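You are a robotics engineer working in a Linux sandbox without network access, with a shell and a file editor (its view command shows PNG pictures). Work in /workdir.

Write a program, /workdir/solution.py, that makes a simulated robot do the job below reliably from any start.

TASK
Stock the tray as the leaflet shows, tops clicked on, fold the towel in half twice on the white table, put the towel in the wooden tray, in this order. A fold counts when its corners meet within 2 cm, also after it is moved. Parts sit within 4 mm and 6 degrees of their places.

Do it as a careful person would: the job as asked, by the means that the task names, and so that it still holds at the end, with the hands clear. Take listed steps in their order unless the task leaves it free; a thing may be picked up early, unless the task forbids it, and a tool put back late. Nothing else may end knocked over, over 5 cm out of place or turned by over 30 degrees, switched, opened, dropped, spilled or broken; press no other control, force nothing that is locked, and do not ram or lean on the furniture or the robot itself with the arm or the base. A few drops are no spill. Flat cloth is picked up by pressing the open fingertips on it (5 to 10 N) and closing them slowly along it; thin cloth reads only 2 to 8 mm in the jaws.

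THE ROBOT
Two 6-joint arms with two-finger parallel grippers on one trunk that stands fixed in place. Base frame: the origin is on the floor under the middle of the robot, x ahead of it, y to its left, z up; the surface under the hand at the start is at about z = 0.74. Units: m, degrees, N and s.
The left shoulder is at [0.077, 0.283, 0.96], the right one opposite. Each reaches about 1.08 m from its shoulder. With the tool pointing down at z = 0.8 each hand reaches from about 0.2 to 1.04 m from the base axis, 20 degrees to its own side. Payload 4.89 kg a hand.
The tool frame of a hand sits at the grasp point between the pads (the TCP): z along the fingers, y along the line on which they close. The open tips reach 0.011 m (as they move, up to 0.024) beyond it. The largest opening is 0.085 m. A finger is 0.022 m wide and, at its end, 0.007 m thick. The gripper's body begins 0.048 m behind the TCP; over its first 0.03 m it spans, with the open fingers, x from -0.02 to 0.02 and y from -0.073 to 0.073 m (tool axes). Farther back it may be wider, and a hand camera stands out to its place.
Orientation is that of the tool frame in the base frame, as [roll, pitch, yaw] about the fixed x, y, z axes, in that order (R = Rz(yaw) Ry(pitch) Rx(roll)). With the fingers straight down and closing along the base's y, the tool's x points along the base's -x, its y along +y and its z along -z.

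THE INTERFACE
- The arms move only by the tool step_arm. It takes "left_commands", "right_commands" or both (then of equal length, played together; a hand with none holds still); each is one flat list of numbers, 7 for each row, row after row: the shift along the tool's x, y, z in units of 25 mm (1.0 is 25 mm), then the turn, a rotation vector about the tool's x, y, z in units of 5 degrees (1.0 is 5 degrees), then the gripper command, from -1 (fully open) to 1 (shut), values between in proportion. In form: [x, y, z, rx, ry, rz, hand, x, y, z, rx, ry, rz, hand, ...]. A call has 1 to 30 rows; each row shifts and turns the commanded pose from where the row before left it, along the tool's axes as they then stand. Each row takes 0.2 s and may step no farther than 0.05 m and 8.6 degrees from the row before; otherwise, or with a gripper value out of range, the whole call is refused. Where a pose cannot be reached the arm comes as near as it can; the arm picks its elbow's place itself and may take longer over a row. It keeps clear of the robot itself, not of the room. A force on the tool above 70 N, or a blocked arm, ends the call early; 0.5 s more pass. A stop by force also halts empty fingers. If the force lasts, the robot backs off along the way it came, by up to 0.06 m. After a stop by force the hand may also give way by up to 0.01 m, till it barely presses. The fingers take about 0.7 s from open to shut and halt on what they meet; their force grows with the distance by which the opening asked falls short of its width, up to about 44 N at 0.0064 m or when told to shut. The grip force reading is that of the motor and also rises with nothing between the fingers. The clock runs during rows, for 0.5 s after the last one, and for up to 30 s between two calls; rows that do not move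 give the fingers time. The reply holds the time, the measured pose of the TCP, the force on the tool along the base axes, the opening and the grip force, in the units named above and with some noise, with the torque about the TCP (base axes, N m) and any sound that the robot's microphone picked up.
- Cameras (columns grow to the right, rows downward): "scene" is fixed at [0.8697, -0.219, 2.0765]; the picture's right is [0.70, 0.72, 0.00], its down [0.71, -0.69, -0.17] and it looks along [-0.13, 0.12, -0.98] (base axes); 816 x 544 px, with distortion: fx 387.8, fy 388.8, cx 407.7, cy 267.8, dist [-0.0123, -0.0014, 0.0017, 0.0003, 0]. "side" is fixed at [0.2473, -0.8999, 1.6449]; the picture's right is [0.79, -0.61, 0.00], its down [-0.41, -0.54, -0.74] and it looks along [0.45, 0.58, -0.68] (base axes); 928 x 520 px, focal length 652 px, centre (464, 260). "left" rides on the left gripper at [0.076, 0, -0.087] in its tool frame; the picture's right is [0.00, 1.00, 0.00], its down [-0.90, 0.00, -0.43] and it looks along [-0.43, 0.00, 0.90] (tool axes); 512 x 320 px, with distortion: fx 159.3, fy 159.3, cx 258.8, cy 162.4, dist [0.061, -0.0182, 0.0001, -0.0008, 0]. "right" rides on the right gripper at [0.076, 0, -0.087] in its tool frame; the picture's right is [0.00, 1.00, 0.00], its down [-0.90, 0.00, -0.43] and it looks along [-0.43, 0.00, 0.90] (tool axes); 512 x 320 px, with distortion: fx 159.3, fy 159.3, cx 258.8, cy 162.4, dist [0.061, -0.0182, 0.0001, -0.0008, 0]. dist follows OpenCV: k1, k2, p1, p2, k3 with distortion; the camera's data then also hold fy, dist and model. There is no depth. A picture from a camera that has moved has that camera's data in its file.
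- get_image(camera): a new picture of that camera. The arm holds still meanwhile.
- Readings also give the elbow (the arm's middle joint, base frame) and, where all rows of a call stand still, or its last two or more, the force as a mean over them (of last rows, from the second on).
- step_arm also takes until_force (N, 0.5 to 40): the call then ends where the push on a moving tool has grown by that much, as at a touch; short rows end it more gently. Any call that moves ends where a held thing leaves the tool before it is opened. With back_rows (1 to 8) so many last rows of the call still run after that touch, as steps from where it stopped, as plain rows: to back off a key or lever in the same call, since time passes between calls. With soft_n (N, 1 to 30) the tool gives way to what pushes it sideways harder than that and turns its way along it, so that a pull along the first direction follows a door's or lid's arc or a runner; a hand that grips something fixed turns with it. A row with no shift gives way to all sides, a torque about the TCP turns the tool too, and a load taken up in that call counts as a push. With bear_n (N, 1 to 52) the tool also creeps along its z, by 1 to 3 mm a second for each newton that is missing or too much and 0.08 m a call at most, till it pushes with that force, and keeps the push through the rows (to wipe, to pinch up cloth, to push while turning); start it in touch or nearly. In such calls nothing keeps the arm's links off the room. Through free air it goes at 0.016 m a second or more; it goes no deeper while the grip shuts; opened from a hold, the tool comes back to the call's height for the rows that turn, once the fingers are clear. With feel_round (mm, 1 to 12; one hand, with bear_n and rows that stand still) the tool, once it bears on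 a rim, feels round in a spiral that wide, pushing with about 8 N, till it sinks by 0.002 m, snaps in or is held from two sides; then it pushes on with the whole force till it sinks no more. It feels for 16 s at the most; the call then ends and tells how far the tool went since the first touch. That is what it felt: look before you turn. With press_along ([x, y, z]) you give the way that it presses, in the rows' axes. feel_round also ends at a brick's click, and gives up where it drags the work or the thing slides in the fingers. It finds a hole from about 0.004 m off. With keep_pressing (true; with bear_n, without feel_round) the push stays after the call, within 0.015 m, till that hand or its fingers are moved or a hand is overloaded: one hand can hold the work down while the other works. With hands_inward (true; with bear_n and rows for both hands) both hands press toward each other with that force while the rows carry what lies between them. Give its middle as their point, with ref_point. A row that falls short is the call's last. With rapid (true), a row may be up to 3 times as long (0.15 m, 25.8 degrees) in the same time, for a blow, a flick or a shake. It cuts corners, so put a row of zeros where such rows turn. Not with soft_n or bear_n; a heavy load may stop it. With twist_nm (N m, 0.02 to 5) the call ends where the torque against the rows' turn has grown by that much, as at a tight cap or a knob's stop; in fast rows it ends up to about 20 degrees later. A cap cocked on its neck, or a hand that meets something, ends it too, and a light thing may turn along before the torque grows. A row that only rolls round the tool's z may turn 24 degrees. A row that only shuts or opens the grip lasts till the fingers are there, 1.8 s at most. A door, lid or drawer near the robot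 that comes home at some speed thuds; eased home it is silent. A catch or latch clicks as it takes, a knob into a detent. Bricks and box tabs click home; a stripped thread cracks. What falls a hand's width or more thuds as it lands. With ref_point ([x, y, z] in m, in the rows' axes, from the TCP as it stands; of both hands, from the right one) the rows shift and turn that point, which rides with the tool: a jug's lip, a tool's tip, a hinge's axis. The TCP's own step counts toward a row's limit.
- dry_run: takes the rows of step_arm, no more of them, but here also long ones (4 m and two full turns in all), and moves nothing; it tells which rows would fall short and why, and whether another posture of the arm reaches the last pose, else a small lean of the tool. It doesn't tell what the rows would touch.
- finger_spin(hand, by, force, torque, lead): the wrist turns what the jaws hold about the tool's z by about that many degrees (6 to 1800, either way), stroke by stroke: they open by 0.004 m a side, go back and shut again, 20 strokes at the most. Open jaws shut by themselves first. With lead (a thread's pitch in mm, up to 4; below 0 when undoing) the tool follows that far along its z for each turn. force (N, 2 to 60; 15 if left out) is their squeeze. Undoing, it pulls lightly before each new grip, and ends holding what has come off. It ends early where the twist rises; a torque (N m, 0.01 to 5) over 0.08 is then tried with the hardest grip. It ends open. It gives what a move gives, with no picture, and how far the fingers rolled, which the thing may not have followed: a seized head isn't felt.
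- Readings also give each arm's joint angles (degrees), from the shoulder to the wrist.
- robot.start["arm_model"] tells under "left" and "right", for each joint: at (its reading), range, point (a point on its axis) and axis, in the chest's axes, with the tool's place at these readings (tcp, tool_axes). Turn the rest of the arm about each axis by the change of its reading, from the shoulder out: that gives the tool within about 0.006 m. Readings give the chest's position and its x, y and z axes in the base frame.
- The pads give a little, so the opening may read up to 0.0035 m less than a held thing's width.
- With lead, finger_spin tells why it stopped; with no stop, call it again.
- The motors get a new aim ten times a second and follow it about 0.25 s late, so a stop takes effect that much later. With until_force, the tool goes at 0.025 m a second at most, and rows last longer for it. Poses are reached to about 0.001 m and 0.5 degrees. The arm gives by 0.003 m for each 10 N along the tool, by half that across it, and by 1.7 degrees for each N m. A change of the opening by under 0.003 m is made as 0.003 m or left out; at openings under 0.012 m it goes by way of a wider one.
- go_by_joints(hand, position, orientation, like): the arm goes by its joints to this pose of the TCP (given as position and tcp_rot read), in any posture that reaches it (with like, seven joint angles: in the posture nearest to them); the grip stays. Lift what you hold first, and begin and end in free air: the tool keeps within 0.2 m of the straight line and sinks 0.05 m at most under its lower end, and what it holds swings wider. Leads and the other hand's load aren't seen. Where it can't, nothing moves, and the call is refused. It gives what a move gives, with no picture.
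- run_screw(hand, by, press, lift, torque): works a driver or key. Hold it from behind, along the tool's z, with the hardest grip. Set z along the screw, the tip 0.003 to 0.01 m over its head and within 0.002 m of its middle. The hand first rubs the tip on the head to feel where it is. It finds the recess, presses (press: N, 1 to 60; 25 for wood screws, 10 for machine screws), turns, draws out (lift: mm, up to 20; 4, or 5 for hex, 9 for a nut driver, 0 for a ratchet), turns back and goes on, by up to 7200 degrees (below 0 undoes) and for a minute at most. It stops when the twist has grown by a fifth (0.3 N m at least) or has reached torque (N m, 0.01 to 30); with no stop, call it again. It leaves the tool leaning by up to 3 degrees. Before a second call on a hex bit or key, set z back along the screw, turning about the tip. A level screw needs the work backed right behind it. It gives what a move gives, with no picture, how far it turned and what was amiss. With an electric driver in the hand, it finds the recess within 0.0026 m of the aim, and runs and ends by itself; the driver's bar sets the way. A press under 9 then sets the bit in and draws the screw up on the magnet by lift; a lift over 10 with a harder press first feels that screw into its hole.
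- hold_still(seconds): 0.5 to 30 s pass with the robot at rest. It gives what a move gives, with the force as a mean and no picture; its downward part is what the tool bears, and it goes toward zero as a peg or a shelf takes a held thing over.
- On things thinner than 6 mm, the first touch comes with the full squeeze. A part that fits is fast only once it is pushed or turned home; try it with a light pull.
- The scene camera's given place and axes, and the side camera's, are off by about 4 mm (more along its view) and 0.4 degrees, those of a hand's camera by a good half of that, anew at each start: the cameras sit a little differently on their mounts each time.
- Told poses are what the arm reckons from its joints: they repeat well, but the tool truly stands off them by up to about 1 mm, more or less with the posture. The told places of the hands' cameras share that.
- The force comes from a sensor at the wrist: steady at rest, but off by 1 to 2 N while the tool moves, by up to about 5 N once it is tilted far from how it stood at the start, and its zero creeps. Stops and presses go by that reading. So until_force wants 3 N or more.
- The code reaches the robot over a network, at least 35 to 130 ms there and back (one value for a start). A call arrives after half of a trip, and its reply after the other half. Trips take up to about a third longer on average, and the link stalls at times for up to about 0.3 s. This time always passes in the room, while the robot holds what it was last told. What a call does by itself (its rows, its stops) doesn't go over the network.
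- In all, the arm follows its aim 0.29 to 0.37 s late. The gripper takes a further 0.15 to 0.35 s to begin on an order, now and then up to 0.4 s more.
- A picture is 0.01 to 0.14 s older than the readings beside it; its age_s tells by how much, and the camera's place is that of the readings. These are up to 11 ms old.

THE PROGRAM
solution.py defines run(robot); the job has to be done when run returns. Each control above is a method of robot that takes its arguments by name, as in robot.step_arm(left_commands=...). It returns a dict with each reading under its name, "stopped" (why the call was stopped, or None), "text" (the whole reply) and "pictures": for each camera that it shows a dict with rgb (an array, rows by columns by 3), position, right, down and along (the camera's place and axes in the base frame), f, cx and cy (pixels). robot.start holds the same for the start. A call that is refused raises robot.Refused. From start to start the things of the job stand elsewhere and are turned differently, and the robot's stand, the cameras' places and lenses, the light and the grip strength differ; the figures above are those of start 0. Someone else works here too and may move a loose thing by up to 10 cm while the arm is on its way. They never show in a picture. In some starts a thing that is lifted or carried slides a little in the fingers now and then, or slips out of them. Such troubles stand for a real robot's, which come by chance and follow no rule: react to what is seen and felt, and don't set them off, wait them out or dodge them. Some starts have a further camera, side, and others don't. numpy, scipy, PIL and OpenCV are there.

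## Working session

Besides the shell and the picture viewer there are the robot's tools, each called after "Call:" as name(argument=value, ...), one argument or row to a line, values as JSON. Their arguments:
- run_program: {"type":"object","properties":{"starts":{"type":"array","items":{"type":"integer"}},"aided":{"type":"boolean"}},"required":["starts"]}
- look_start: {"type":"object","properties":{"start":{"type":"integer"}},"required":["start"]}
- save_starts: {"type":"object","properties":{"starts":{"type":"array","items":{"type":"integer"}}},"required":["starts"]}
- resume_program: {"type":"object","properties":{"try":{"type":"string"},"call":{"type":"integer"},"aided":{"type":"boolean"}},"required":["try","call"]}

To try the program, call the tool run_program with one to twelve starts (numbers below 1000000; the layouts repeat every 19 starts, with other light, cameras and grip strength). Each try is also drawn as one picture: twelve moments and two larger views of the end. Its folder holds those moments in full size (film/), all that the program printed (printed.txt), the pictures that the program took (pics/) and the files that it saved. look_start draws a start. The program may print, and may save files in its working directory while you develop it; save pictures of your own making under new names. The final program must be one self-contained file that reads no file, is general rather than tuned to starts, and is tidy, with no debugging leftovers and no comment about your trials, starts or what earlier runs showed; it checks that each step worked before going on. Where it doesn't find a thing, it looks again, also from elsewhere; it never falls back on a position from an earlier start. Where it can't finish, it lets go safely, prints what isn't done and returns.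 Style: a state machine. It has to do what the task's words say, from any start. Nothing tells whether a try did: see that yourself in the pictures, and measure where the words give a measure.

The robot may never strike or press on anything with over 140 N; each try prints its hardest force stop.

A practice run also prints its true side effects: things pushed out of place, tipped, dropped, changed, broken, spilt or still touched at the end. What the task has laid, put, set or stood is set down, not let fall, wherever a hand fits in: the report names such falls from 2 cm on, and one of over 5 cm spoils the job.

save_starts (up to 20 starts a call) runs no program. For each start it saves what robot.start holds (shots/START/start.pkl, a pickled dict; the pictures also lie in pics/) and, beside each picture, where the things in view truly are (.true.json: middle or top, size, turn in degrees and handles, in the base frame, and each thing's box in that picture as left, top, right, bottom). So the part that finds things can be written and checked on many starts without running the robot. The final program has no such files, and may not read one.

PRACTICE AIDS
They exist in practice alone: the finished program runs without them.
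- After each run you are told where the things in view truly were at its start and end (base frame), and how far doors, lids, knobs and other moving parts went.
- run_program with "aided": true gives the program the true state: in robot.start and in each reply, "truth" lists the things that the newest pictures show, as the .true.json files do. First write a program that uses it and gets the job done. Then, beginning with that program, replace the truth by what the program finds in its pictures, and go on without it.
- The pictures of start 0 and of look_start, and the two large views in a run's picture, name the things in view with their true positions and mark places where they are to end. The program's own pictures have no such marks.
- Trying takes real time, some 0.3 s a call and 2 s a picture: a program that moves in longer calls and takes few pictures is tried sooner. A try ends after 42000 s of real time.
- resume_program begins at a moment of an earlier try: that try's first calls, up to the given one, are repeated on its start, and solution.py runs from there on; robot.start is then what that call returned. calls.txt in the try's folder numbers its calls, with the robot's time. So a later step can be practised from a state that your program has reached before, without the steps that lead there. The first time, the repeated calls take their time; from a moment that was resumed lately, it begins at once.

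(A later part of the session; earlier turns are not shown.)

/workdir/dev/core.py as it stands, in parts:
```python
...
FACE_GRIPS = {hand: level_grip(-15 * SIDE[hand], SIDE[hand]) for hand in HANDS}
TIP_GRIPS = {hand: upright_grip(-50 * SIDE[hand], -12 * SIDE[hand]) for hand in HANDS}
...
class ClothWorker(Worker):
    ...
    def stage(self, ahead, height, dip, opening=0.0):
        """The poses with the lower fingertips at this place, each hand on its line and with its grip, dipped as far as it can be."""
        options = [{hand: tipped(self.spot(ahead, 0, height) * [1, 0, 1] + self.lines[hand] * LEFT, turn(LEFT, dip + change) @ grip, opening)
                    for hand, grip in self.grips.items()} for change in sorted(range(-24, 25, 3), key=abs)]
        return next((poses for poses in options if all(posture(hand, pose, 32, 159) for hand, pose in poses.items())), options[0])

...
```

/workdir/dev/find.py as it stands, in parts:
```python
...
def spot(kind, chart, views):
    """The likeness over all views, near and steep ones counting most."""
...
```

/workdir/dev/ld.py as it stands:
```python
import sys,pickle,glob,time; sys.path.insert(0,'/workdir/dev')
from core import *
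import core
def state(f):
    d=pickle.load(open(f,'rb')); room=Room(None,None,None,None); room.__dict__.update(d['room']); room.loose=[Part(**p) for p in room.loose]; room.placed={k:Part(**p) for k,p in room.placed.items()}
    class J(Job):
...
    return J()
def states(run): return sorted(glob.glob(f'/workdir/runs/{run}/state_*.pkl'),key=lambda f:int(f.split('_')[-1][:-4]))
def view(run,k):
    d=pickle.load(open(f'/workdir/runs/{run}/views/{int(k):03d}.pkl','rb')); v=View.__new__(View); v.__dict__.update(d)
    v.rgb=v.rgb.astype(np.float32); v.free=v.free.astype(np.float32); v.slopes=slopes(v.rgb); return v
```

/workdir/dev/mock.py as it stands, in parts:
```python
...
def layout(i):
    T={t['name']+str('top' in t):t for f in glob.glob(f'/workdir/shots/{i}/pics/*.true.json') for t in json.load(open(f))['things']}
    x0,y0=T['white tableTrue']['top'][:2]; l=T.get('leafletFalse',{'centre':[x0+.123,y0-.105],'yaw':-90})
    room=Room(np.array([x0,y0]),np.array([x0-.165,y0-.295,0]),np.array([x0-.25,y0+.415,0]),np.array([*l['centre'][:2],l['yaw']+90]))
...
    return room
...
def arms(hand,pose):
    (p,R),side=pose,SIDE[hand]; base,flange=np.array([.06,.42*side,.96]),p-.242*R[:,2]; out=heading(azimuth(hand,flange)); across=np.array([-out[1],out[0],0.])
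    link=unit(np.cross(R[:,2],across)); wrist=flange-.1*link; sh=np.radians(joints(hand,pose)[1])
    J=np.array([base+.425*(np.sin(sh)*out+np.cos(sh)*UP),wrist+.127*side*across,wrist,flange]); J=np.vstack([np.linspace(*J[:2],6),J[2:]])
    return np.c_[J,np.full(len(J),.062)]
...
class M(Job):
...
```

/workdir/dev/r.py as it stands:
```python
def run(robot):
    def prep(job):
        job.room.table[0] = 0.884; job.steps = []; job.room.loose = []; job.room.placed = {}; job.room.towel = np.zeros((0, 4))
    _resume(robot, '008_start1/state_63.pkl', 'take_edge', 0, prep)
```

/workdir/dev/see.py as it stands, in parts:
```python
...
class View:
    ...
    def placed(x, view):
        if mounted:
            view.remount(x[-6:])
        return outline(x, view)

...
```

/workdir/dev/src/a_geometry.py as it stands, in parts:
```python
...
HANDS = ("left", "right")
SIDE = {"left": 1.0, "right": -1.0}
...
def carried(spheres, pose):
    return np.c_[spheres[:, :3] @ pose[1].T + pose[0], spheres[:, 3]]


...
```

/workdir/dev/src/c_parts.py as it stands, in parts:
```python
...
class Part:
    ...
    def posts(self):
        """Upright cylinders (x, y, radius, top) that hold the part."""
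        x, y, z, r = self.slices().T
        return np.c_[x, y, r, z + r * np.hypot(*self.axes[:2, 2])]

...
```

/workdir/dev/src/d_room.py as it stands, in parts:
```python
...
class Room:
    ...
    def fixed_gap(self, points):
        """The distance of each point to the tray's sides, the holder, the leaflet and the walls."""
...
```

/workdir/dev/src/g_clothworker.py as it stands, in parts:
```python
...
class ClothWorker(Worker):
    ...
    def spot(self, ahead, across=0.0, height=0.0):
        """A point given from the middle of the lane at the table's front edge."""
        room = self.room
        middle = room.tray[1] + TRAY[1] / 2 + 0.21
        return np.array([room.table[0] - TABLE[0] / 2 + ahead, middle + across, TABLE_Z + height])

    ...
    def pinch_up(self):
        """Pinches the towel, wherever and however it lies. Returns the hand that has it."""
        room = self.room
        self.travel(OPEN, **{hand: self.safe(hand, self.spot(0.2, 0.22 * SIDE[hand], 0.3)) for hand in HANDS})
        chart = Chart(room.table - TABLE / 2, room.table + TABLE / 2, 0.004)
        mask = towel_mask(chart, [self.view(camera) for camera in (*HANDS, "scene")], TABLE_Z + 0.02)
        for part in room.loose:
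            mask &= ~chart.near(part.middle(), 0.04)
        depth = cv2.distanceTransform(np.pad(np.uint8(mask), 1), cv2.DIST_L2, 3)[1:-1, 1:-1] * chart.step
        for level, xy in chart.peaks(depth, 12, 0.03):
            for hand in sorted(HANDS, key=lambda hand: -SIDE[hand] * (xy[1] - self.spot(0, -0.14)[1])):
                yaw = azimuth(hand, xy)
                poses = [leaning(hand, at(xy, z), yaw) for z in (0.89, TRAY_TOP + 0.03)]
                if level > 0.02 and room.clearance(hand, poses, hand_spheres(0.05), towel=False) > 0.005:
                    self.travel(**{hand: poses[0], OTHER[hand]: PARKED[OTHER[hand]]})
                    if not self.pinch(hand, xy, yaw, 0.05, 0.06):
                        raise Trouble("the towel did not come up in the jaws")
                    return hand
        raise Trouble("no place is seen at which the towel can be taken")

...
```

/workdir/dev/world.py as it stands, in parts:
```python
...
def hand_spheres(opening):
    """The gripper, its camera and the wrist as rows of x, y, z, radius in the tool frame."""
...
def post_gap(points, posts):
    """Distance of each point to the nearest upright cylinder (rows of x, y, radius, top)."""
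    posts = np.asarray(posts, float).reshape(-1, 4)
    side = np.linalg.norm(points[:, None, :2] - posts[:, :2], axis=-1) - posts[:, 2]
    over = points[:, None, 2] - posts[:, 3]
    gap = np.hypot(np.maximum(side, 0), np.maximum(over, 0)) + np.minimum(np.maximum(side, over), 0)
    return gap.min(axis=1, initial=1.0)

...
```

```bash
cd /workdir && cat dev/src/i_towel.py dev/mock.py
```

```text
# ---------------------------------------------------------------- folding the towel

SIZES = [(LONG, SHORT), (SHORT, LONG / 2), (SHORT / 2, LONG / 2)]      # ahead and across, by the number of folds


class Folder(Stocker):
    """The states that spread the towel, fold it and put it in the tray."""

    def __init__(self, robot):
        super().__init__(robot)
        self.holder, self.rounds, self.turns, self.folds = "left", 0, 0, 0
        self.corners, self.under, self.points, self.neat = {}, {}, {}, False

    def axis(self, z):
        return at([max(self.spot(0.14)[0], 0.73), self.spot(0, 0.09)[1]], z)

    def waiting(self, hand):
        return reaching(hand, self.axis(1.15), 0, 0.17)

    def stocked(self):
        self.room.towel = np.zeros((0, 4))
        return self.gather

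    def gather(self):
        self.holder, self.rounds = self.pinch_up(), 0
        return self.hang

    def regroup(self):
        """Begins the spreading anew, from where a hand still holds the towel."""
        holders = [hand for hand in HANDS if self.holds(hand)]
        if len(holders) > 1:
            self.rig.grip(holders.pop(), 0.04)
        self.both(self.lifted(HANDS, 0.95), pace=0.5)
        self.holder, self.rounds, self.folds = (*holders, "left")[0], 0, 0
        return self.hang if holders else self.gather

    def hang(self):
        """Lets the towel hang from one hand, with the other ready before it."""
        holder, taker = self.holder, OTHER[self.holder]
        up = {hand: within(hand, pose) for hand, pose in self.lifted(HANDS, 1.1).items()}
        self.both(up, {holder: leaning(holder, self.axis(HANG_Z)), taker: self.waiting(taker)}, openings={taker: OPEN}, pace=0.6, rest=3)
        if not self.holds(holder):
            raise Trouble("the towel fell from the jaws")
        return self.take_tip

    def swings(self, hand, end):
        """Three ways, as unlike as may be, from which the hand can come at the end of the hanging towel."""
        able, holding = [], whole_arm(OTHER[hand], self.rig.pose(OTHER[hand]))
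        for swing in range(-40, 31, 10):
            poses = [reaching(hand, end + rise * UP, swing, back, pitch) for rise, back, pitch in ((0.03, 0.13, 77), (-0.04, 0.11, 90), (0, 0, 90))]
            if self.room.clearance(hand, poses, hand_spheres(OPEN)) > 0.012 and min(between(whole_arm(hand, pose), holding) for pose in poses) > 0.05:
                able.append(swing)
        if len(able) < 3:
            raise Trouble("the end of the hanging towel is out of reach")
        return able[-1], able[len(able) // 2], able[0]

    def take_tip(self):
        """The free hand rises round the lowest end of the hanging towel, which is a corner, and takes it."""
        rig, holder, taker = self.rig, self.holder, OTHER[self.holder]
        top, views = self.tip(holder), []
        self.rounds += 1
        if self.rounds > 9 or not self.holds(holder):
            raise Trouble("no corner of the towel could be taken")
        end, _ = lowest_end([self.view(taker)], top)
        end = at(top, 1.27 if end is None else max(end[2], 1.0))
        swings = self.swings(taker, end)
        for swing in swings:
            rig.go(taker, reaching(taker, end + 0.03 * UP, swing, 0.13), rest=2)
            views.append(self.view(taker))
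        end, widths = lowest_end(views, top)
        if end is not None and apart(end, top) < 0.12:
            swing = swings[np.argmin(widths)]
            rig.go(taker, reaching(taker, end - 0.04 * UP, swing, 0.11, 90), reaching(taker, end - 0.04 * UP, swing, 0.004, 90), pace=0.7)
            rig.go(taker, reaching(taker, end + 0.018 * UP, swing, 0.004, 90), pace=0.25, rest=1)
            rig.play({taker: [rig.pose(taker)] * 6}, {taker: [0.06, 0.04, 0.02, 0, 0, 0]})
            if self.holds(taker):
                return self.lay_diagonal if top[2] - end[2] > 0.41 else self.swap
            rig.grip(taker, OPEN)
            rig.go(taker, reaching(taker, end - 0.03 * UP, swing, 0.11, 90), pace=0.7)
        yaw = azimuth(holder, top) + (0, 65, -65)[self.rounds % 3]
        self.both({holder: leaning(holder, self.axis(HANG_Z), yaw), taker: self.waiting(taker)}, pace=0.6, rest=4)
        return self.take_tip

    def swap(self):
        """The hand that held the towel leaves it to the other one."""
        holder, taker = self.holder, OTHER[self.holder]
        self.carry({hand: tipped(self.axis(1.16 if hand == holder else 1.26) + 0.09 * SIDE[hand] * LEFT,
                                 tool(-25 * SIDE[hand], 45)) for hand in HANDS}, pace=0.6)
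        self.rig.grip(holder, OPEN)
        self.holder = taker
        return self.hang

    def lay_diagonal(self):
        """Stretches the towel between two opposite corners and lays it down, the other two trailing."""
        self.grips, self.lines = TIP_GRIPS, {hand: self.spot(0, 0.09 + 0.19 * SIDE[hand])[1] for hand in HANDS}
        self.carry(self.stage(0.1, 0.4, 90), pace=0.5, rest=1)
        if self.stretch(np.hypot(LONG, SHORT)) < 0.425:
            return self.swap
        self.drape(0.24, 0.09)
        return self.take_flap

    def take_flap(self):
        """One hand lets go and takes the trailing corner that shares a short edge with the other hand's."""
        rig, middle = self.rig, (self.tip("left") + self.tip("right")) / 2
        outward = {hand: 180 - 12 * SIDE[hand] for hand in HANDS}
        tips = {hand: Cloth(self.view(hand), at(middle + [-0.2, 0.1 * SIDE[hand], 0], TABLE_Z + 0.002), 0.1).extreme(outward[hand]) for hand in HANDS}
        side = min(HANDS, key=lambda hand: tips[hand][0])
        hand, inward = OTHER[side], -heading(outward[side])
        self.carry(self.stage(0.29, 0.03, 90), pace=0.3)
        rig.grip(hand, 0.04, rows=2)
        for _ in range(2):
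            cloth = self.cloths({hand: tips[side] - 0.03 * SIDE[side] * LEFT}, 0.1)[hand]
            corner = cloth.corner(outward[side])
            point = corner.point + 0.035 * inward if corner.neat else cloth.extreme(outward[side]) + 0.027 * inward
            if self.pinch(hand, point, 78 * SIDE[side], 0.038, 0.015):
                return self.spread
        raise Trouble("the towel's third corner did not come up in the jaws")

    def spread(self):
        """Lays the towel out from the two corners of a short edge."""
        self.lines = {hand: self.spot(0, 0.09 * SIDE[hand])[1] for hand in HANDS}
        self.carry(self.lifted(HANDS, 0.92), self.stage(0.1, LONG + 0.05, 90), pace=0.5, rest=1)
        if not 0.19 < self.stretch(SHORT + 0.03) < SHORT + 0.015:
            raise Trouble("the hands do not hold a short edge of the towel")
        self.drape(LONG - 0.02, 0.03)
        self.draw_back()
        self.turns = 0
        return self.leave_flat

    def draw_back(self):
        """Draws up what still hangs over the table's edge, then holds the towel's end over its near half."""
        half = SIZES[self.folds][0] / 2 - 0.015
        rises = [(0.255, 0.07)] if self.folds else [(0.3, 0.08), (0.3, 0.235), (0.28, 0.18)]
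        self.carry(*(self.stage(*place, 90) for place in rises + [(0.04 + 0.75 * half, 0.8 * half)]), pace=0.35, rest=2)

    def leave_flat(self):
        """Lays the held end down, pointing away, so that the near end can be taken."""
        self.carry(self.stage(0.2, 0.075, 90), self.stage(0.27, 0.012, 102), pace=0.35)
        self.let_slide([0.025, 0, 0.025])
        return self.take_edge

    def near_places(self):
        """Where the towel's near corners should lie."""
        return {hand: self.spot(0.03, SIZES[self.folds][1] / 2 * SIDE[hand], 0.001 + 0.003 * self.folds) for hand in HANDS}

    def near_corners(self, cloths):
        """The towel's near corners, and whether the edge between them lies flat."""
        corners = {hand: (cloth.stacked if self.folds else cloth.corner)(OUTWARD[hand]) for hand, cloth in cloths.items()}
        gap = apart(corners["left"].point, corners["right"].point)
        neat = all(corner.neat for corner in corners.values()) and abs(gap - SIZES[self.folds][1]) < (0.02 if self.folds else 0.012)
        if self.folds and not neat or not 0.18 < gap < SHORT + 0.04:
            raise Trouble("the towel's near edge does not lie as it should")
        return corners, neat

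    def take_edge(self):
        """Brings the near edge over the table's edge and takes its corners by their faces."""
        self.corners, self.neat = self.near_corners(self.cloths(self.near_places()))
        self.turns += 1
        if self.turns > 6:
            raise Trouble("the towel does not come to lie flat")

        def find(cloth, hand):
            if not self.corners[hand].neat:
                return cloth.extreme(180 - 30 * SIDE[hand])
            return cloth.flattened(OUTWARD[hand], cloth.outline(OUTWARD[hand]), self.corners[hand].pattern)

        points = {hand: corner.point for hand, corner in self.corners.items()}
        gap, overhang = apart(*points.values()), 0.019 if self.folds else 0.016
        self.points = self.bring_out(points, {hand: self.spot(-overhang, gap / 2 * SIDE[hand], p[2] - TABLE_Z) for hand, p in points.items()}, find)
        if self.scoop({hand: p[1] - 0.022 * SIDE[hand] for hand, p in self.points.items()}):
            return self.stow if self.folds == 2 else self.lay_out
        self.let_slide(-0.04 * AHEAD)
        return self.take_edge

    def lay_out(self):
        """Turns the towel over, which draws its other end flat."""
        long, wide = SIZES[self.folds]
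        self.carry(self.stage(0.0, 0.1, 70), self.stage(0.02, 0.25, 90), self.stage(0.0, long + 0.04, 90), pace=0.5)
        self.stretch(wide)
        self.drape(long - 0.02, 0.012)
        if self.neat:
            return self.fold_over
        self.draw_back()
        return self.leave_flat

    def fold_over(self):
        """The held corners are brought back onto the near ones."""
        held, half, places = {}, SIZES[self.folds][0] / 2 - 0.015, self.near_places()
        for hand in HANDS:
            near = at(self.tip(hand) + [0.025, 0.018 * SIDE[hand], 0], places[hand][2])
            held[hand] = Cloth(self.view(hand), near).flattened(45 * SIDE[hand], near, self.corners[hand].pattern[::-1]) - self.tip(hand)
        self.draw_back()
        self.under, neat = self.near_corners({hand: Cloth(self.view(hand), places[hand]) for hand in HANDS})
        if not neat:
            return self.leave_flat
        across = np.mean([self.under[hand].point[1] - held[hand][1] - self.lines[hand] for hand in HANDS])
        self.lines = {hand: y + across for hand, y in self.lines.items()}
        ahead = {hand: self.under[hand].point[0] + held[hand][0] - 0.004 - self.spot(0)[0] for hand in HANDS}
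        self.carry(*({hand: self.stage(ahead[hand] + more, height, dip)[hand] for hand in HANDS}
                     for more, height, dip in ((0.54 * half, 0.75 * half, 75), (0.15 * half, 0.42 * half, 60), (0, 0.014 + 0.003 * self.folds, DIP))),
                   pace=0.3, rest=1)
        self.let_slide(-0.045 * AHEAD)
        return self.check_fold

    def check_fold(self):
        """The corners that were laid have to lie flat and on those under them."""
        for hand, cloth in self.cloths({hand: corner.point + 0.003 * UP for hand, corner in self.under.items()}).items():
            self.corners[hand] = cloth.uppermost(OUTWARD[hand], cloth.outline(OUTWARD[hand]), self.corners[hand].pattern)
        if any(apart(corner.point, self.under[hand].point) > 0.014 or corner.flaw > 400 for hand, corner in self.corners.items()):
            raise Trouble("the corners of the fold do not meet")
        self.folds, self.turns = self.folds + 1, 0
        return self.turn_round if self.folds == 1 else self.take_edge

    def turn_round(self):
        """Turns the once folded towel a quarter round on the table, under the fingertips of both hands."""
        left, right = (self.corners[hand].point for hand in HANDS)
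        skew = bearing(left - right) - 90
        middle = (left + right) / 2 + LONG / 4 * heading(skew)
        self.press_on({hand: middle + SIDE[hand] * turn(UP, skew) @ [-0.07, 0.107, 0] for hand in HANDS}, 45)
        poses, shift, stages = {hand: self.rig.pose(hand) for hand in HANDS}, at(self.spot(0.18) - middle, 0), []
        for share in np.linspace(0, 1, 13)[1:]:
            T = turn(UP, -share * (90 + skew))
            stages.append({hand: (middle + shift * min(2.5 * share, 1) + T @ (p - middle), T @ R) for hand, (p, R) in poses.items()})
        self.both(*stages, pace=0.4, bear_n=4, rest=1)
        return self.take_edge

    def stow(self):
        """Carries the towel to the tray and lays it in, its folded edge first."""
        goal = at(self.room.tray, TRAY_FLOOR) + turn(UP, self.room.tray[2]) @ HOLLOW_MIDDLE
        hang, floor = SHORT / 2 - 0.027, TRAY_FLOOR - TABLE_Z
        far = goal[0] - self.spot(0)[0] + SHORT / 4 - 0.008
        self.carry(self.stage(0.02, 0.09, 60), self.stage(far - 0.04, 0.19, 75), pace=0.4)
        self.lines = {hand: y + goal[1] - np.mean([p[1] for p in self.points.values()]) for hand, y in self.lines.items()}
        self.carry(self.stage(far - 0.04, 0.19, 75), self.stage(far, 0.17, 75), pace=0.4, rest=3)
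        self.carry(*(self.stage(far - hang * np.cos(a), floor + 0.014 + hang * np.sin(a), DIP + 25 * np.sin(a)) for a in np.radians([90, 70, 50, 25, 0])),
                   pace=0.25, rest=1)
        self.let_slide([-0.032, 0, 0.014])
        self.points = {"right": goal + 0.008 * UP}
        return self.check_tray

    def check_tray(self):
        """The towel has to lie in the tray's compartment, no larger than it was folded."""
        self.both(self.lifted(HANDS, 0.9), pace=0.6)
        self.rig.go("left", PARKED["left"])
        points = self.cloths(self.points)["right"].points
        size = np.diff(np.percentile(points @ turn(UP, self.room.tray[2])[:2, :2], [0.2, 99.8], axis=0), axis=0)[0]
        if np.percentile(self.room.in_hollow(np.c_[points, points[:, 0]]), 0.2) < -0.006 or np.abs(size - [SHORT / 2, LONG / 2]).max() > 0.028:
            raise Trouble("the towel does not lie folded in the tray")
        return self.finish

    def finish(self):
        self.travel(OPEN, **PARKED)
"""kinematic check of the towel states in all layouts"""
import sys,glob,json,collections; sys.path.insert(0,'/workdir/dev')
from ld import *
from t_face import joints
def layout(i):
    T={t['name']+str('top' in t):t for f in glob.glob(f'/workdir/shots/{i}/pics/*.true.json') for t in json.load(open(f))['things']}
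    x0,y0=T['white tableTrue']['top'][:2]; l=T.get('leafletFalse',{'centre':[x0+.123,y0-.105],'yaw':-90})
    room=Room(np.array([x0,y0]),np.array([x0-.165,y0-.295,0]),np.array([x0-.25,y0+.415,0]),np.array([*l['centre'][:2],l['yaw']+90]))
    for name,k in STEPS: room.placed[name,k]=Part(name,room.well(k)+SEAT.get(name,0)*UP,np.eye(3))
    return room
REC=collections.defaultdict(list)
class MRig(Rig):
    def __init__(s,job): s.job=job; s.P=dict(PARKED); s.opening=dict.fromkeys(HANDS,OPEN); s.clicks=0
    def pose(s,h): return s.P[h]
    def width(s,h): return max(s.opening[h],.002)
    def play(s,paths,openings=None,**o):
        n=len(next(iter(paths.values()))); job=s.job
        for k in range(n):
            prev=dict(s.P)
            for h in paths: s.P[h]=paths[h][k]; s.opening[h]=float(np.broadcast_to((openings or {}).get(h,s.opening[h]),n)[k])
            S={h:np.vstack([arms(h,s.P[h]),carried(hand_spheres(s.opening[h]),s.P[h])]) for h in HANDS}
            d=between(S['left'],S['right'])
            for h in paths:
                j=joints(h,s.P[h]); j0=joints(h,prev[h]); sp=S[h]; e=job.room.table[0]-.35
                posts=np.vstack([p.posts() for p in job.room.placed.values()])
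                tr=job.room.tray; pts=sp[:,:3]
                g=job.room.fixed_gap(pts)
                things=(np.minimum(g,post_gap(pts,posts))-sp[:,3]).min()
                body=np.r_[0:len(sp)-len(hand_spheres(0)),len(sp)-len(hand_spheres(0))+18:len(sp)]
                table=(np.hypot(np.maximum(e-pts[:,0],0),np.maximum(pts[:,2]-.74,0))-sp[:,3])[body].min()
                step=max(abs(a-b) for a,b in zip(j[:6],j0[:6]))
                REC[job.state,h].append((job.no,j[1],j[2],j[3],j[4],j[5],j[6],things*1000,table*1000,d*1000,step))
                if np.linalg.norm(s.P[h][0]-prev[h][0])>.05 or angle_between(s.P[h][1],prev[h][1])>8.6: print('ROW TOO LONG',job.state)
        job.time+=n*.2+.5
def arms(hand,pose):
    (p,R),side=pose,SIDE[hand]; base,flange=np.array([.06,.42*side,.96]),p-.242*R[:,2]; out=heading(azimuth(hand,flange)); across=np.array([-out[1],out[0],0.])
    link=unit(np.cross(R[:,2],across)); wrist=flange-.1*link; sh=np.radians(joints(hand,pose)[1])
    J=np.array([base+.425*(np.sin(sh)*out+np.cos(sh)*UP),wrist+.127*side*across,wrist,flange]); J=np.vstack([np.linspace(*J[:2],6),J[2:]])
    return np.c_[J,np.full(len(J),.062)]
CNT=[0]
class FC:
    def __init__(s,v,p,reach=0): s.p=np.array(p)
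    points=property(lambda s: s.p[:2]+np.random.uniform(-1,1,(900,2))*[.073,.11])
    def extreme(s,o): return s.p+[0,0,0]+np.random.rand()*1e-4
    def outline(s,o): return s.p.copy()
    def corner(s,o):
        CNT[0]+=1; return Corner(s.p.copy(),(.015,.039),100*(CNT[0] in (2,3)))
    def stacked(s,o): return Corner(s.p.copy(),(.015,.039),0)
    def uppermost(s,o,n,p): return Corner(np.array(n),p,0)
    def flattened(s,o,n,p): return n
core.Cloth=FC
class M(Job):
    def __init__(s,i,first):
        s.rig=MRig(s); s.room=layout(i); s.no=i; s.steps=[]; s.held=dict.fromkeys(HANDS); s.grips={}; s.lines={}; s.holder='left'; s.rounds=s.turns=s.folds=0; s.time=0; s.first=first; s.taken={}; s.tips=0
    def view(s,c): return None
    def stretch(s,most):
        gap=most-(.045 if s.state!='spread' else .1)
        more=(gap-apart(s.tip('left'),s.tip('right')))/2
        s.both({h:(s.rig.pose(h)[0]+more*SIDE[h]*LEFT,s.rig.pose(h)[1]) for h in HANDS}); s.lines={h:s.tip(h)[1] for h in HANDS}; return gap
def go(i,first):
    CNT[0]=0; job=M(i,first); r=job.room
    core.towel_mask=lambda chart,v,z: chart.near(r.table+[-.2,.1 if first=='left' else -.1],.08)
    def le(views,top):
        job.tips+=len(views)>1
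        return at(top,top[2]-(.25 if job.rounds<2 else .5)),list(np.random.rand(3))
    core.lowest_end=le
    state=job.stocked
    while state:
        job.state=state.__name__; state=state()
    return job.time
if __name__=='__main__':
    for i in ([int(a) for a in sys.argv[1:]] or [0,1,3,7,8,16,17,18]):
        for first in HANDS:
            try: t=go(i,first)
            except Trouble as e: print(i,first,e)
    print('time',t)
    for (st,h),r in REC.items():
        r=np.array(r); f=lambda k,m: f"{r[m(r[:,k]),k]:.0f}@{r[m(r[:,k]),0]:.0f}"; a,b=np.argmin,np.argmax
        print(f"{st:12} {h[0]} sh {f(1,a):7} el {f(2,a):6} {f(2,b):7} nod {f(3,a):6} {f(3,b):7} j5 {f(4,a):6} {f(4,b):7} roll {f(5,a):8} {f(5,b):7} d {f(6,a):7} things {f(7,a):7} table {f(8,a):7} arms {f(9,a):7} step {f(10,b)}")
```

```bash
cd /workdir && python dev/build.py && time python dev/mock.py 3 7 18 0 2>&1 | tail -40; cat dev/build.py dev/sm.py dev/ld.py
```

```text
['calibrate', 'check', 'check_fold', 'check_tray', 'choose', 'fetch', 'finish', 'fit', 'fold_over', 'gather', 'hand_over', 'hang', 'lay_diagonal', 'lay_out', 'leave_flat', 'make_room', 'overview', 'pick', 'recover', 'regroup', 'spread', 'stocked', 'stow', 'survey', 'swap', 'take_edge', 'take_flap', 'take_tip', 'turn_over', 'turn_round', 'uncover']
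time 311.20000000000016
gather       l sh -31@3   el 21@18  111@3   nod 59@18  141@0   j5 90@3   90@3    roll -12@3    17@3    d 300@3   things 9@3     table 27@3    arms 293@3   step 18@18
gather       r sh -29@3   el 59@7   118@0   nod 81@3   148@0   j5 90@3   90@3    roll -20@3    6@0     d 310@3   things 9@18    table 27@3    arms 293@3   step 9@7
hang         l sh -34@3   el 31@3   131@7   nod 81@7   204@3   j5 89@3   111@7   roll 0@3      16@3    d 278@7   things 14@3    table 55@18   arms 148@7   step 9@7
hang         r sh -35@3   el 26@3   128@3   nod 83@3   203@3   j5 70@3   90@3    roll -20@3    2@3     d 276@3   things 42@18   table 55@7    arms 148@7   step 9@3
take_tip     r sh 4@3     el 69@7   120@3   nod 163@3  248@3   j5 26@18  123@3   roll -26@3    9@3     d 425@3   things 31@0    table 74@0    arms 111@3   step 15@3
swap         l sh 6@7     el 40@3   97@7    nod 117@7  201@7   j5 91@3   144@0   roll 1@3      16@0    d 506@7   things 87@18   table 399@18  arms 48@3    step 10@7
swap         r sh 12@3    el 35@7   90@3    nod 123@3  198@18  j5 39@7   116@3   roll -9@7     2@3     d 554@18  things 249@0   table 396@7   arms 48@3    step 10@3
take_tip     l sh -3@7    el 82@18  127@7   nod 161@7  253@3   j5 55@7   157@7   roll -9@3     29@7    d 374@7   things 30@18   table 77@3    arms 79@7    step 16@7
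lay_diagonal l sh -33@0   el 36@18  140@0   nod 83@7   231@3   j5 64@0   147@7   roll 0@0      69@0    d 293@0   things 52@18   table 122@3   arms 213@0   step 10@7
lay_diagonal r sh -23@0   el 32@7   135@0   nod 85@7   228@3   j5 35@18  89@0    roll -49@3    -1@3    d 351@0   things 44@18   table 122@3   arms 213@0   step 9@18
take_flap    l sh 21@0    el 55@7   107@0   nod 101@7  142@0   j5 90@3   102@3   roll -30@3    59@0    d 590@0   things 52@18   table 29@3    arms 103@18  step 12@0
take_flap    r sh 29@0    el 33@7   98@0    nod 98@7   136@0   j5 78@3   90@3    roll -49@3    39@0    d 642@0   things 17@18   table 29@3    arms 88@0    step 11@3
spread       l sh -17@0   el 35@7   130@0   nod 69@7   139@0   j5 90@3   102@3   roll 23@3     58@0    d 393@0   things 53@3    table 52@3    arms 89@0    step 6@7
spread       r sh -19@0   el 39@7   132@0   nod 69@7   139@0   j5 78@3   90@3    roll -49@3    -31@0   d 376@0   things 23@18   table 52@0    arms 89@0    step 6@7
leave_flat   l sh 18@0    el 22@7   109@0   nod 85@7   137@0   j5 101@3  107@3   roll 32@3     83@7    d 572@0   things 93@7    table 39@3    arms 145@3   step 8@7
leave_flat   r sh 17@0    el 27@7   111@0   nod 87@7   137@0   j5 74@3   78@3    roll -88@3    -38@0   d 561@0   things -21@18  table 39@3    arms 145@3   step 7@7
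take_edge    l sh 1@0     el 12@7   153@0   nod 79@7   244@0   j5 80@3   107@3   roll -27@3    83@7    d 290@0   things 86@7    table 22@3    arms 60@7    step 26@0
take_edge    r sh -2@0    el 23@7   156@3   nod 82@7   251@0   j5 74@7   96@0    roll -88@3    68@0    d 268@3   things 9@18    table 22@3    arms 60@7    step 32@3
lay_out      l sh -19@0   el 34@7   153@0   nod 79@7   228@0   j5 83@3   105@3   roll 61@3     82@7    d 298@0   things 52@3    table 45@3    arms 119@3   step 14@0
lay_out      r sh -22@0   el 37@7   156@3   nod 75@3   233@0   j5 75@3   93@0    roll -88@18   -67@0   d 277@0   things -21@3   table 45@3    arms 119@3   step 17@3
fold_over    l sh 11@0    el 34@7   152@0   nod 93@7   236@0   j5 81@3   105@3   roll 63@3     82@7    d 298@0   things 95@7    table 24@3    arms 118@7   step 7@0
fold_over    r sh 9@0     el 37@7   155@3   nod 94@7   241@0   j5 75@3   94@0    roll -88@18   -68@0   d 277@0   things -17@7   table 24@3    arms 118@7   step 8@3
check_fold   l sh 4@0     el 83@7   153@0   nod 112@7  224@0   j5 77@3   95@7    roll -20@3    78@7    d 298@0   things 115@3   table 82@3    arms 114@7   step 13@0
check_fold   r sh 1@0     el 85@7   156@3   nod 113@7  228@0   j5 78@18  101@0   roll -86@18   13@0    d 277@0   things 91@3    table 82@3    arms 114@7   step 15@3
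turn_round   l sh 7@0     el 22@7   131@0   nod 92@7   169@0   j5 91@3   102@3   roll -70@3    33@7    d 456@0   things 64@7    table 25@3    arms 165@7   step 9@3
turn_round   r sh 9@0     el 59@7   130@0   nod 105@7  168@0   j5 78@3   88@3    roll -40@18   68@0    d 465@0   things 31@3    table 25@3    arms 165@7   step 8@3
stow         l sh 9@0     el 33@7   148@0   nod 119@3  225@0   j5 68@3   101@7   roll 44@0     78@7    d 326@0   things 4@3     table 30@3    arms 119@7   step 9@0
stow         r sh -1@0    el 85@7   162@0   nod 127@3  230@3   j5 49@3   93@0    roll -144@0   -67@0   d 266@0   things 4@3     table 30@3    arms 119@7   step 10@3
check_tray   l sh -31@3   el 64@18  122@0   nod 80@3   172@0   j5 67@3   90@3    roll 2@3      56@7    d 299@0   things 9@3     table 72@3    arms 119@7   step 10@3
check_tray   r sh -17@0   el 68@7   161@0   nod 106@7  190@7   j5 49@3   91@3    roll -144@0   -6@7    d 266@0   things 28@7    table 72@3    arms 119@7   step 15@0
finish       l sh -31@3   el 111@3  111@3   nod 80@3   80@3    j5 90@3   90@3    roll 17@3     17@3    d 300@3   things 9@3     table 434@0   arms 486@3   step 0@3
finish       r sh -29@3   el 76@7   114@0   nod 81@3   116@0   j5 90@3   90@3    roll -20@3    -5@7    d 310@3   things 103@0   table 243@7   arms 486@3   step 8@7
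import glob,sys,re
src=''.join(open(f).read() for f in sorted(glob.glob('/workdir/dev/src/*.py')))
open('/workdir/dev/core.py','w').write(src)
if 'final' not in sys.argv:
    states=sorted(set(re.findall(r'(?:return|else|=) self\.(\w+)(?=\n| if |,)',src))&set(re.findall(r'def (\w+)\(self\):',src)))
    src+=f'\nSTATES={states}\n'+open('/workdir/dev/hooks.py').read()
    for f in sys.argv[1:]: src+=open(f).read()
    print(states)
open('/workdir/solution.py','w').write(src)
"""sm.py run [starts] -> one summary per try"""
import sys,glob,re
AB=dict(choose='',pick='',fit='',check='',fetch='',hand_over='',overview='',calibrate='',stocked='')
for d in sorted(glob.glob(f'/workdir/runs/{sys.argv[1]}_start*'),key=lambda d:int(re.search(r'start(\d+)',d).group(1))):
    st=re.search(r'start(\d+)',d).group(1)
    if sys.argv[2:] and st not in sys.argv[2:]: continue
    out=[];L=open(d+'/log.txt').read().split('\n');last=None;step=''
    for l in L:
        m=re.search(r'\|c(\d+)\] STATE (\w+) \[(?:\(.(\w+))?',l)
        if m:
            step=m.group(3) or ''
            if m.group(2)=='stocked': out.append(f'STOCKED@{m.group(1)}')
            if AB.get(m.group(2),1): out.append(m.group(2))
            last=None
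        m=re.search(r'\|c(\d+)\] TROUBLE in \w+ (.*)',l)
        if m and m.group(2)!=last: last=m.group(2); out.append(f'!![{step}@{m.group(1)} '+('SLIP' if 'left the tool' in last else last[:48])+']')
        if 'Traceback' in l: out.append('CRASH '+L[-3][-100:]+L[-2])
    s=' '.join(out); s=re.sub(r'\b(\w+)( \1\b)+',lambda m:f'{m.group(1)}x{m.group(0).count(" ")+1}',s)
    for a,b in (('recover survey','R'),('gather hang','G'),('take_tip','tip'),('swap hang','sw'),('lay_diagonal take_flap','diag flap'),('take_edge','edge'),('lay_out leave_flat','turn'),('lay_out fold_over leave_flat','turn2'),('lay_out fold_over check_fold','FOLD'),('spread leave_flat','spread'),('stow check_tray','stow')): s=s.replace(a,b)
    print(st,[l for l in L if l.startswith('[')][-1].split(']')[0]+']',s)
import sys,pickle,glob,time; sys.path.insert(0,'/workdir/dev')
from core import *
import core
def state(f):
    d=pickle.load(open(f,'rb')); room=Room(None,None,None,None); room.__dict__.update(d['room']); room.loose=[Part(**p) for p in room.loose]; room.placed={k:Part(**p) for k,p in room.placed.items()}
    class J(Job):
        def __init__(s): s.fallen=set(); s.room=room; s.mount=d['mount']; s.steps=d['steps']
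    return J()
def states(run): return sorted(glob.glob(f'/workdir/runs/{run}/state_*.pkl'),key=lambda f:int(f.split('_')[-1][:-4]))
def view(run,k):
    d=pickle.load(open(f'/workdir/runs/{run}/views/{int(k):03d}.pkl','rb')); v=View.__new__(View); v.__dict__.update(d)
    v.rgb=v.rgb.astype(np.float32); v.free=v.free.astype(np.float32); v.slopes=slopes(v.rgb); return v
real	0m18.164s
user	0m17.951s
sys	0m0.250s
```

```bash
cd /workdir && cat > dev/m2.py <<'E'
import sys; sys.path.insert(0,'/workdir/dev')
from mock import *
for i in range(19):
    r=layout(i); job=M(i,'left'); out=[]
    for grips,half,ahead,h,dip in ((FACE_GRIPS,.125,.285,.012,90),(FACE_GRIPS,.125,.27,.012,102),(FACE_GRIPS,.125,.3,.08,90),(TIP_GRIPS,.125,.27,.012,102)):
        job.grips=grips; job.lines={k:job.spot(0,half*SIDE[k])[1] for k in HANDS}
        P=job.stage(ahead,h,dip)['right']; sp=np.vstack([arms('right',P),carried(hand_spheres(0),P)])
        a=r.fixed_gap(sp[:,:3])-sp[:,3]; b=post_gap(sp[:,:3],np.vstack([p.posts() for p in r.placed.values()]))-sp[:,3]
        out.append(f'fix {a.min()*1000:.0f}@{a.argmin()} post {b.min()*1000:.0f}@{b.argmin()-len(sp)}')
    print(i,np.round(r.table,3),np.round(r.leaflet-[*r.table,0],3),out)
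E
python dev/m2.py
```

```text
0 [ 0.734 -0.07 ] [ 0.157 -0.31   7.   ] ['fix 56@36 post -22@-3', 'fix 53@36 post -22@-3', 'fix 91@17 post 7@-3', 'fix 50@28 post 24@-3']
1 [0.884 0.03 ] [ 0.123 -0.105  0.   ] ['fix 56@36 post -22@-3', 'fix 53@36 post -22@-3', 'fix 88@30 post 7@-3', 'fix 50@28 post 24@-3']
2 [ 0.834 -0.07 ] [  0.162  -0.111 -12.   ] ['fix 56@36 post -22@-3', 'fix 53@36 post -22@-3', 'fix 91@17 post 7@-3', 'fix 50@28 post 24@-3']
3 [ 0.784 -0.12 ] [ 0.126 -0.103  0.   ] ['fix 56@36 post -22@-3', 'fix 53@36 post -22@-3', 'fix 91@17 post 7@-3', 'fix 50@28 post 24@-3']
4 [ 0.784 -0.02 ] [  0.156  -0.261 -13.   ] ['fix 56@36 post -22@-3', 'fix 53@36 post -22@-3', 'fix 91@17 post 7@-3', 'fix 50@28 post 24@-3']
5 [0.884 0.03 ] [ 0.123 -0.105  0.   ] ['fix 56@36 post -22@-3', 'fix 53@36 post -22@-3', 'fix 88@30 post 7@-3', 'fix 50@28 post 24@-3']
6 [ 0.884 -0.02 ] [ 0.123 -0.27   6.   ] ['fix 51@30 post -22@-3', 'fix 42@30 post -22@-3', 'fix 71@30 post 7@-3', 'fix 50@28 post 24@-3']
7 [ 0.934 -0.07 ] [ 0.123 -0.105  0.   ] ['fix 56@36 post -22@-3', 'fix 53@36 post -22@-3', 'fix 88@30 post 7@-3', 'fix 50@28 post 24@-3']
8 [ 0.734 -0.02 ] [ 0.177 -0.137  5.   ] ['fix 56@36 post -22@-3', 'fix 53@36 post -22@-3', 'fix 91@17 post 7@-3', 'fix 50@28 post 24@-3']
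9 [ 0.884 -0.07 ] [ 0.123 -0.105  0.   ] ['fix 56@36 post -22@-3', 'fix 53@36 post -22@-3', 'fix 88@30 post 7@-3', 'fix 50@28 post 24@-3']
10 [ 0.834 -0.07 ] [ 0.123 -0.105  0.   ] ['fix 56@36 post -22@-3', 'fix 53@36 post -22@-3', 'fix 88@30 post 7@-3', 'fix 50@28 post 24@-3']
11 [ 0.834 -0.12 ] [ 0.123 -0.105  0.   ] ['fix 56@36 post -22@-3', 'fix 53@36 post -22@-3', 'fix 88@30 post 7@-3', 'fix 50@28 post 24@-3']
12 [ 0.784 -0.12 ] [ 0.141 -0.125  3.   ] ['fix 56@36 post -22@-3', 'fix 53@36 post -22@-3', 'fix 91@17 post 7@-3', 'fix 50@28 post 24@-3']
13 [ 0.834 -0.07 ] [ 0.123 -0.105  0.   ] ['fix 56@36 post -22@-3', 'fix 53@36 post -22@-3', 'fix 88@30 post 7@-3', 'fix 50@28 post 24@-3']
14 [ 0.834 -0.12 ] [ 0.123 -0.105  0.   ] ['fix 56@36 post -22@-3', 'fix 53@36 post -22@-3', 'fix 88@30 post 7@-3', 'fix 50@28 post 24@-3']
15 [ 0.884 -0.07 ] [ 0.123 -0.105  0.   ] ['fix 56@36 post -22@-3', 'fix 53@36 post -22@-3', 'fix 88@30 post 7@-3', 'fix 50@28 post 24@-3']
16 [0.784 0.03 ] [ 0.123 -0.105  0.   ] ['fix 56@36 post -22@-3', 'fix 53@36 post -22@-3', 'fix 88@30 post 7@-3', 'fix 50@28 post 24@-3']
17 [ 0.734 -0.02 ] [ 0.188 -0.191 -9.   ] ['fix 56@36 post -22@-3', 'fix 53@36 post -22@-3', 'fix 91@17 post 7@-3', 'fix 50@28 post 24@-3']
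18 [ 0.884 -0.12 ] [ 0.123 -0.105  0.   ] ['fix 56@36 post -22@-3', 'fix 53@36 post -22@-3', 'fix 88@30 post 7@-3', 'fix 50@28 post 24@-3']
```

```bash
cd /workdir && sed -i 's|middle = room.tray\[1\] + TRAY\[1\] / 2 + 0.21|middle = room.tray[1] + TRAY[1] / 2 + 0.25|' dev/src/g_clothworker.py && sed -i 's|self.spot(0, 0.09)\[1\]|self.spot(0, 0.05)[1]|; s|self.spot(0, 0.09 + 0.19|self.spot(0, 0.05 + 0.19|' dev/src/i_towel.py && sed -i 's|self.spot(0, -0.14)|self.spot(0, -0.18)|' dev/src/g_clothworker.py && python dev/build.py >/dev/null && python dev/mock.py 0 1 3 7 8 16 17 18 2>&1 | grep -E "leave_flat|take_edge|lay_out|fold_over|check_fold|turn_round|stow|spread|ROW|time|right|left"
```

```text
time 317.8000000000001
spread       l sh -25@8   el 40@7   136@8   nod 70@7   141@8   j5 90@3   102@0   roll 28@3     67@16   d 338@8   things 51@3    table 52@3    arms 78@16   step 5@7
spread       r sh -15@0   el 22@1   129@0   nod 68@7   138@0   j5 78@0   90@0    roll -49@3    -16@16  d 402@0   things 23@3    table 52@16   arms 78@16   step 6@7
leave_flat   l sh 14@8    el 36@7   114@8   nod 91@7   137@0   j5 102@0  107@3   roll 36@3     94@16   d 540@8   things 112@3   table 39@0    arms 145@0   step 7@7
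leave_flat   r sh 19@0    el 26@1   108@0   nod 89@1   137@0   j5 72@1   79@1    roll -85@18   -27@16  d 578@0   things 19@8    table 39@0    arms 145@0   step 8@7
take_edge    l sh -7@8    el 24@7   160@8   nod 85@7   254@0   j5 83@3   110@16  roll -23@3    97@16   d 247@8   things 76@17   table 22@0    arms 60@3    step 35@16
take_edge    r sh 2@0     el 21@1   152@3   nod 84@1   243@3   j5 72@1   104@8   roll -85@18   79@16   d 295@3   things 37@8    table 22@0    arms 60@3    step 27@3
lay_out      l sh -27@8   el 39@7   160@8   nod 70@16  238@8   j5 87@3   109@1   roll 66@3     97@16   d 257@8   things 49@3    table 45@0    arms 119@0   step 18@8
lay_out      r sh -18@0   el 33@7   152@3   nod 78@3   226@3   j5 75@0   101@8   roll -85@18   -55@16  d 305@3   things 19@3    table 45@0    arms 119@0   step 15@3
fold_over    l sh 5@8     el 39@7   162@8   nod 94@7   256@8   j5 85@3   111@16  roll 67@3     97@16   d 232@8   things 83@1    table 24@0    arms 118@0   step 10@8
fold_over    r sh 12@0    el 33@7   150@0   nod 93@7   235@3   j5 75@0   103@8   roll -85@18   -58@8   d 305@3   things 20@1    table 24@0    arms 118@0   step 7@0
check_fold   l sh -4@8    el 86@7   165@8   nod 113@7  238@8   j5 79@3   111@16  roll -16@3    97@16   d 232@8   things 104@3   table 82@0    arms 114@0   step 20@8
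check_fold   r sh 5@0     el 81@1   152@3   nod 112@1  223@3   j5 83@18  106@8   roll -81@18   25@16   d 305@3   things 122@7   table 82@0    arms 114@0   step 13@0
turn_round   l sh 2@8     el 30@7   139@8   nod 95@7   172@8   j5 91@3   102@0   roll -66@3    42@1    d 406@8   things 82@7    table 25@0    arms 165@7   step 10@8
turn_round   r sh 12@0    el 55@7   126@0   nod 104@7  166@0   j5 78@0   88@0    roll -37@18   79@16   d 491@0   things 59@0    table 25@0    arms 165@7   step 8@0
stow         l sh 2@8     el 33@7   159@8   nod 119@3  243@8   j5 68@3   105@1   roll 44@0     90@1    d 255@8   things 4@1     table 30@1    arms 119@0   step 13@8
stow         r sh -1@0    el 81@1   162@0   nod 127@3  225@3   j5 49@3   102@8   roll -144@0   -57@8   d 263@8   things 4@1     table 30@1    arms 119@0   step 9@0
```

```bash
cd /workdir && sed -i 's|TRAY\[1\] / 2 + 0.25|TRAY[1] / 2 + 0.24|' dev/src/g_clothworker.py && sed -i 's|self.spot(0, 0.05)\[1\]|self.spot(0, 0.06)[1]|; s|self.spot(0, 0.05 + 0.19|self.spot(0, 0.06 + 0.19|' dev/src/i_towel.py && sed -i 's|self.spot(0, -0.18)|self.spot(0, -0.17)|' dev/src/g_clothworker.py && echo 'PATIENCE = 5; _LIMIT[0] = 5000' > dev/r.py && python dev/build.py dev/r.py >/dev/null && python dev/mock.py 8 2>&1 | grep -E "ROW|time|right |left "
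```

```text
time 312.6000000000002
```

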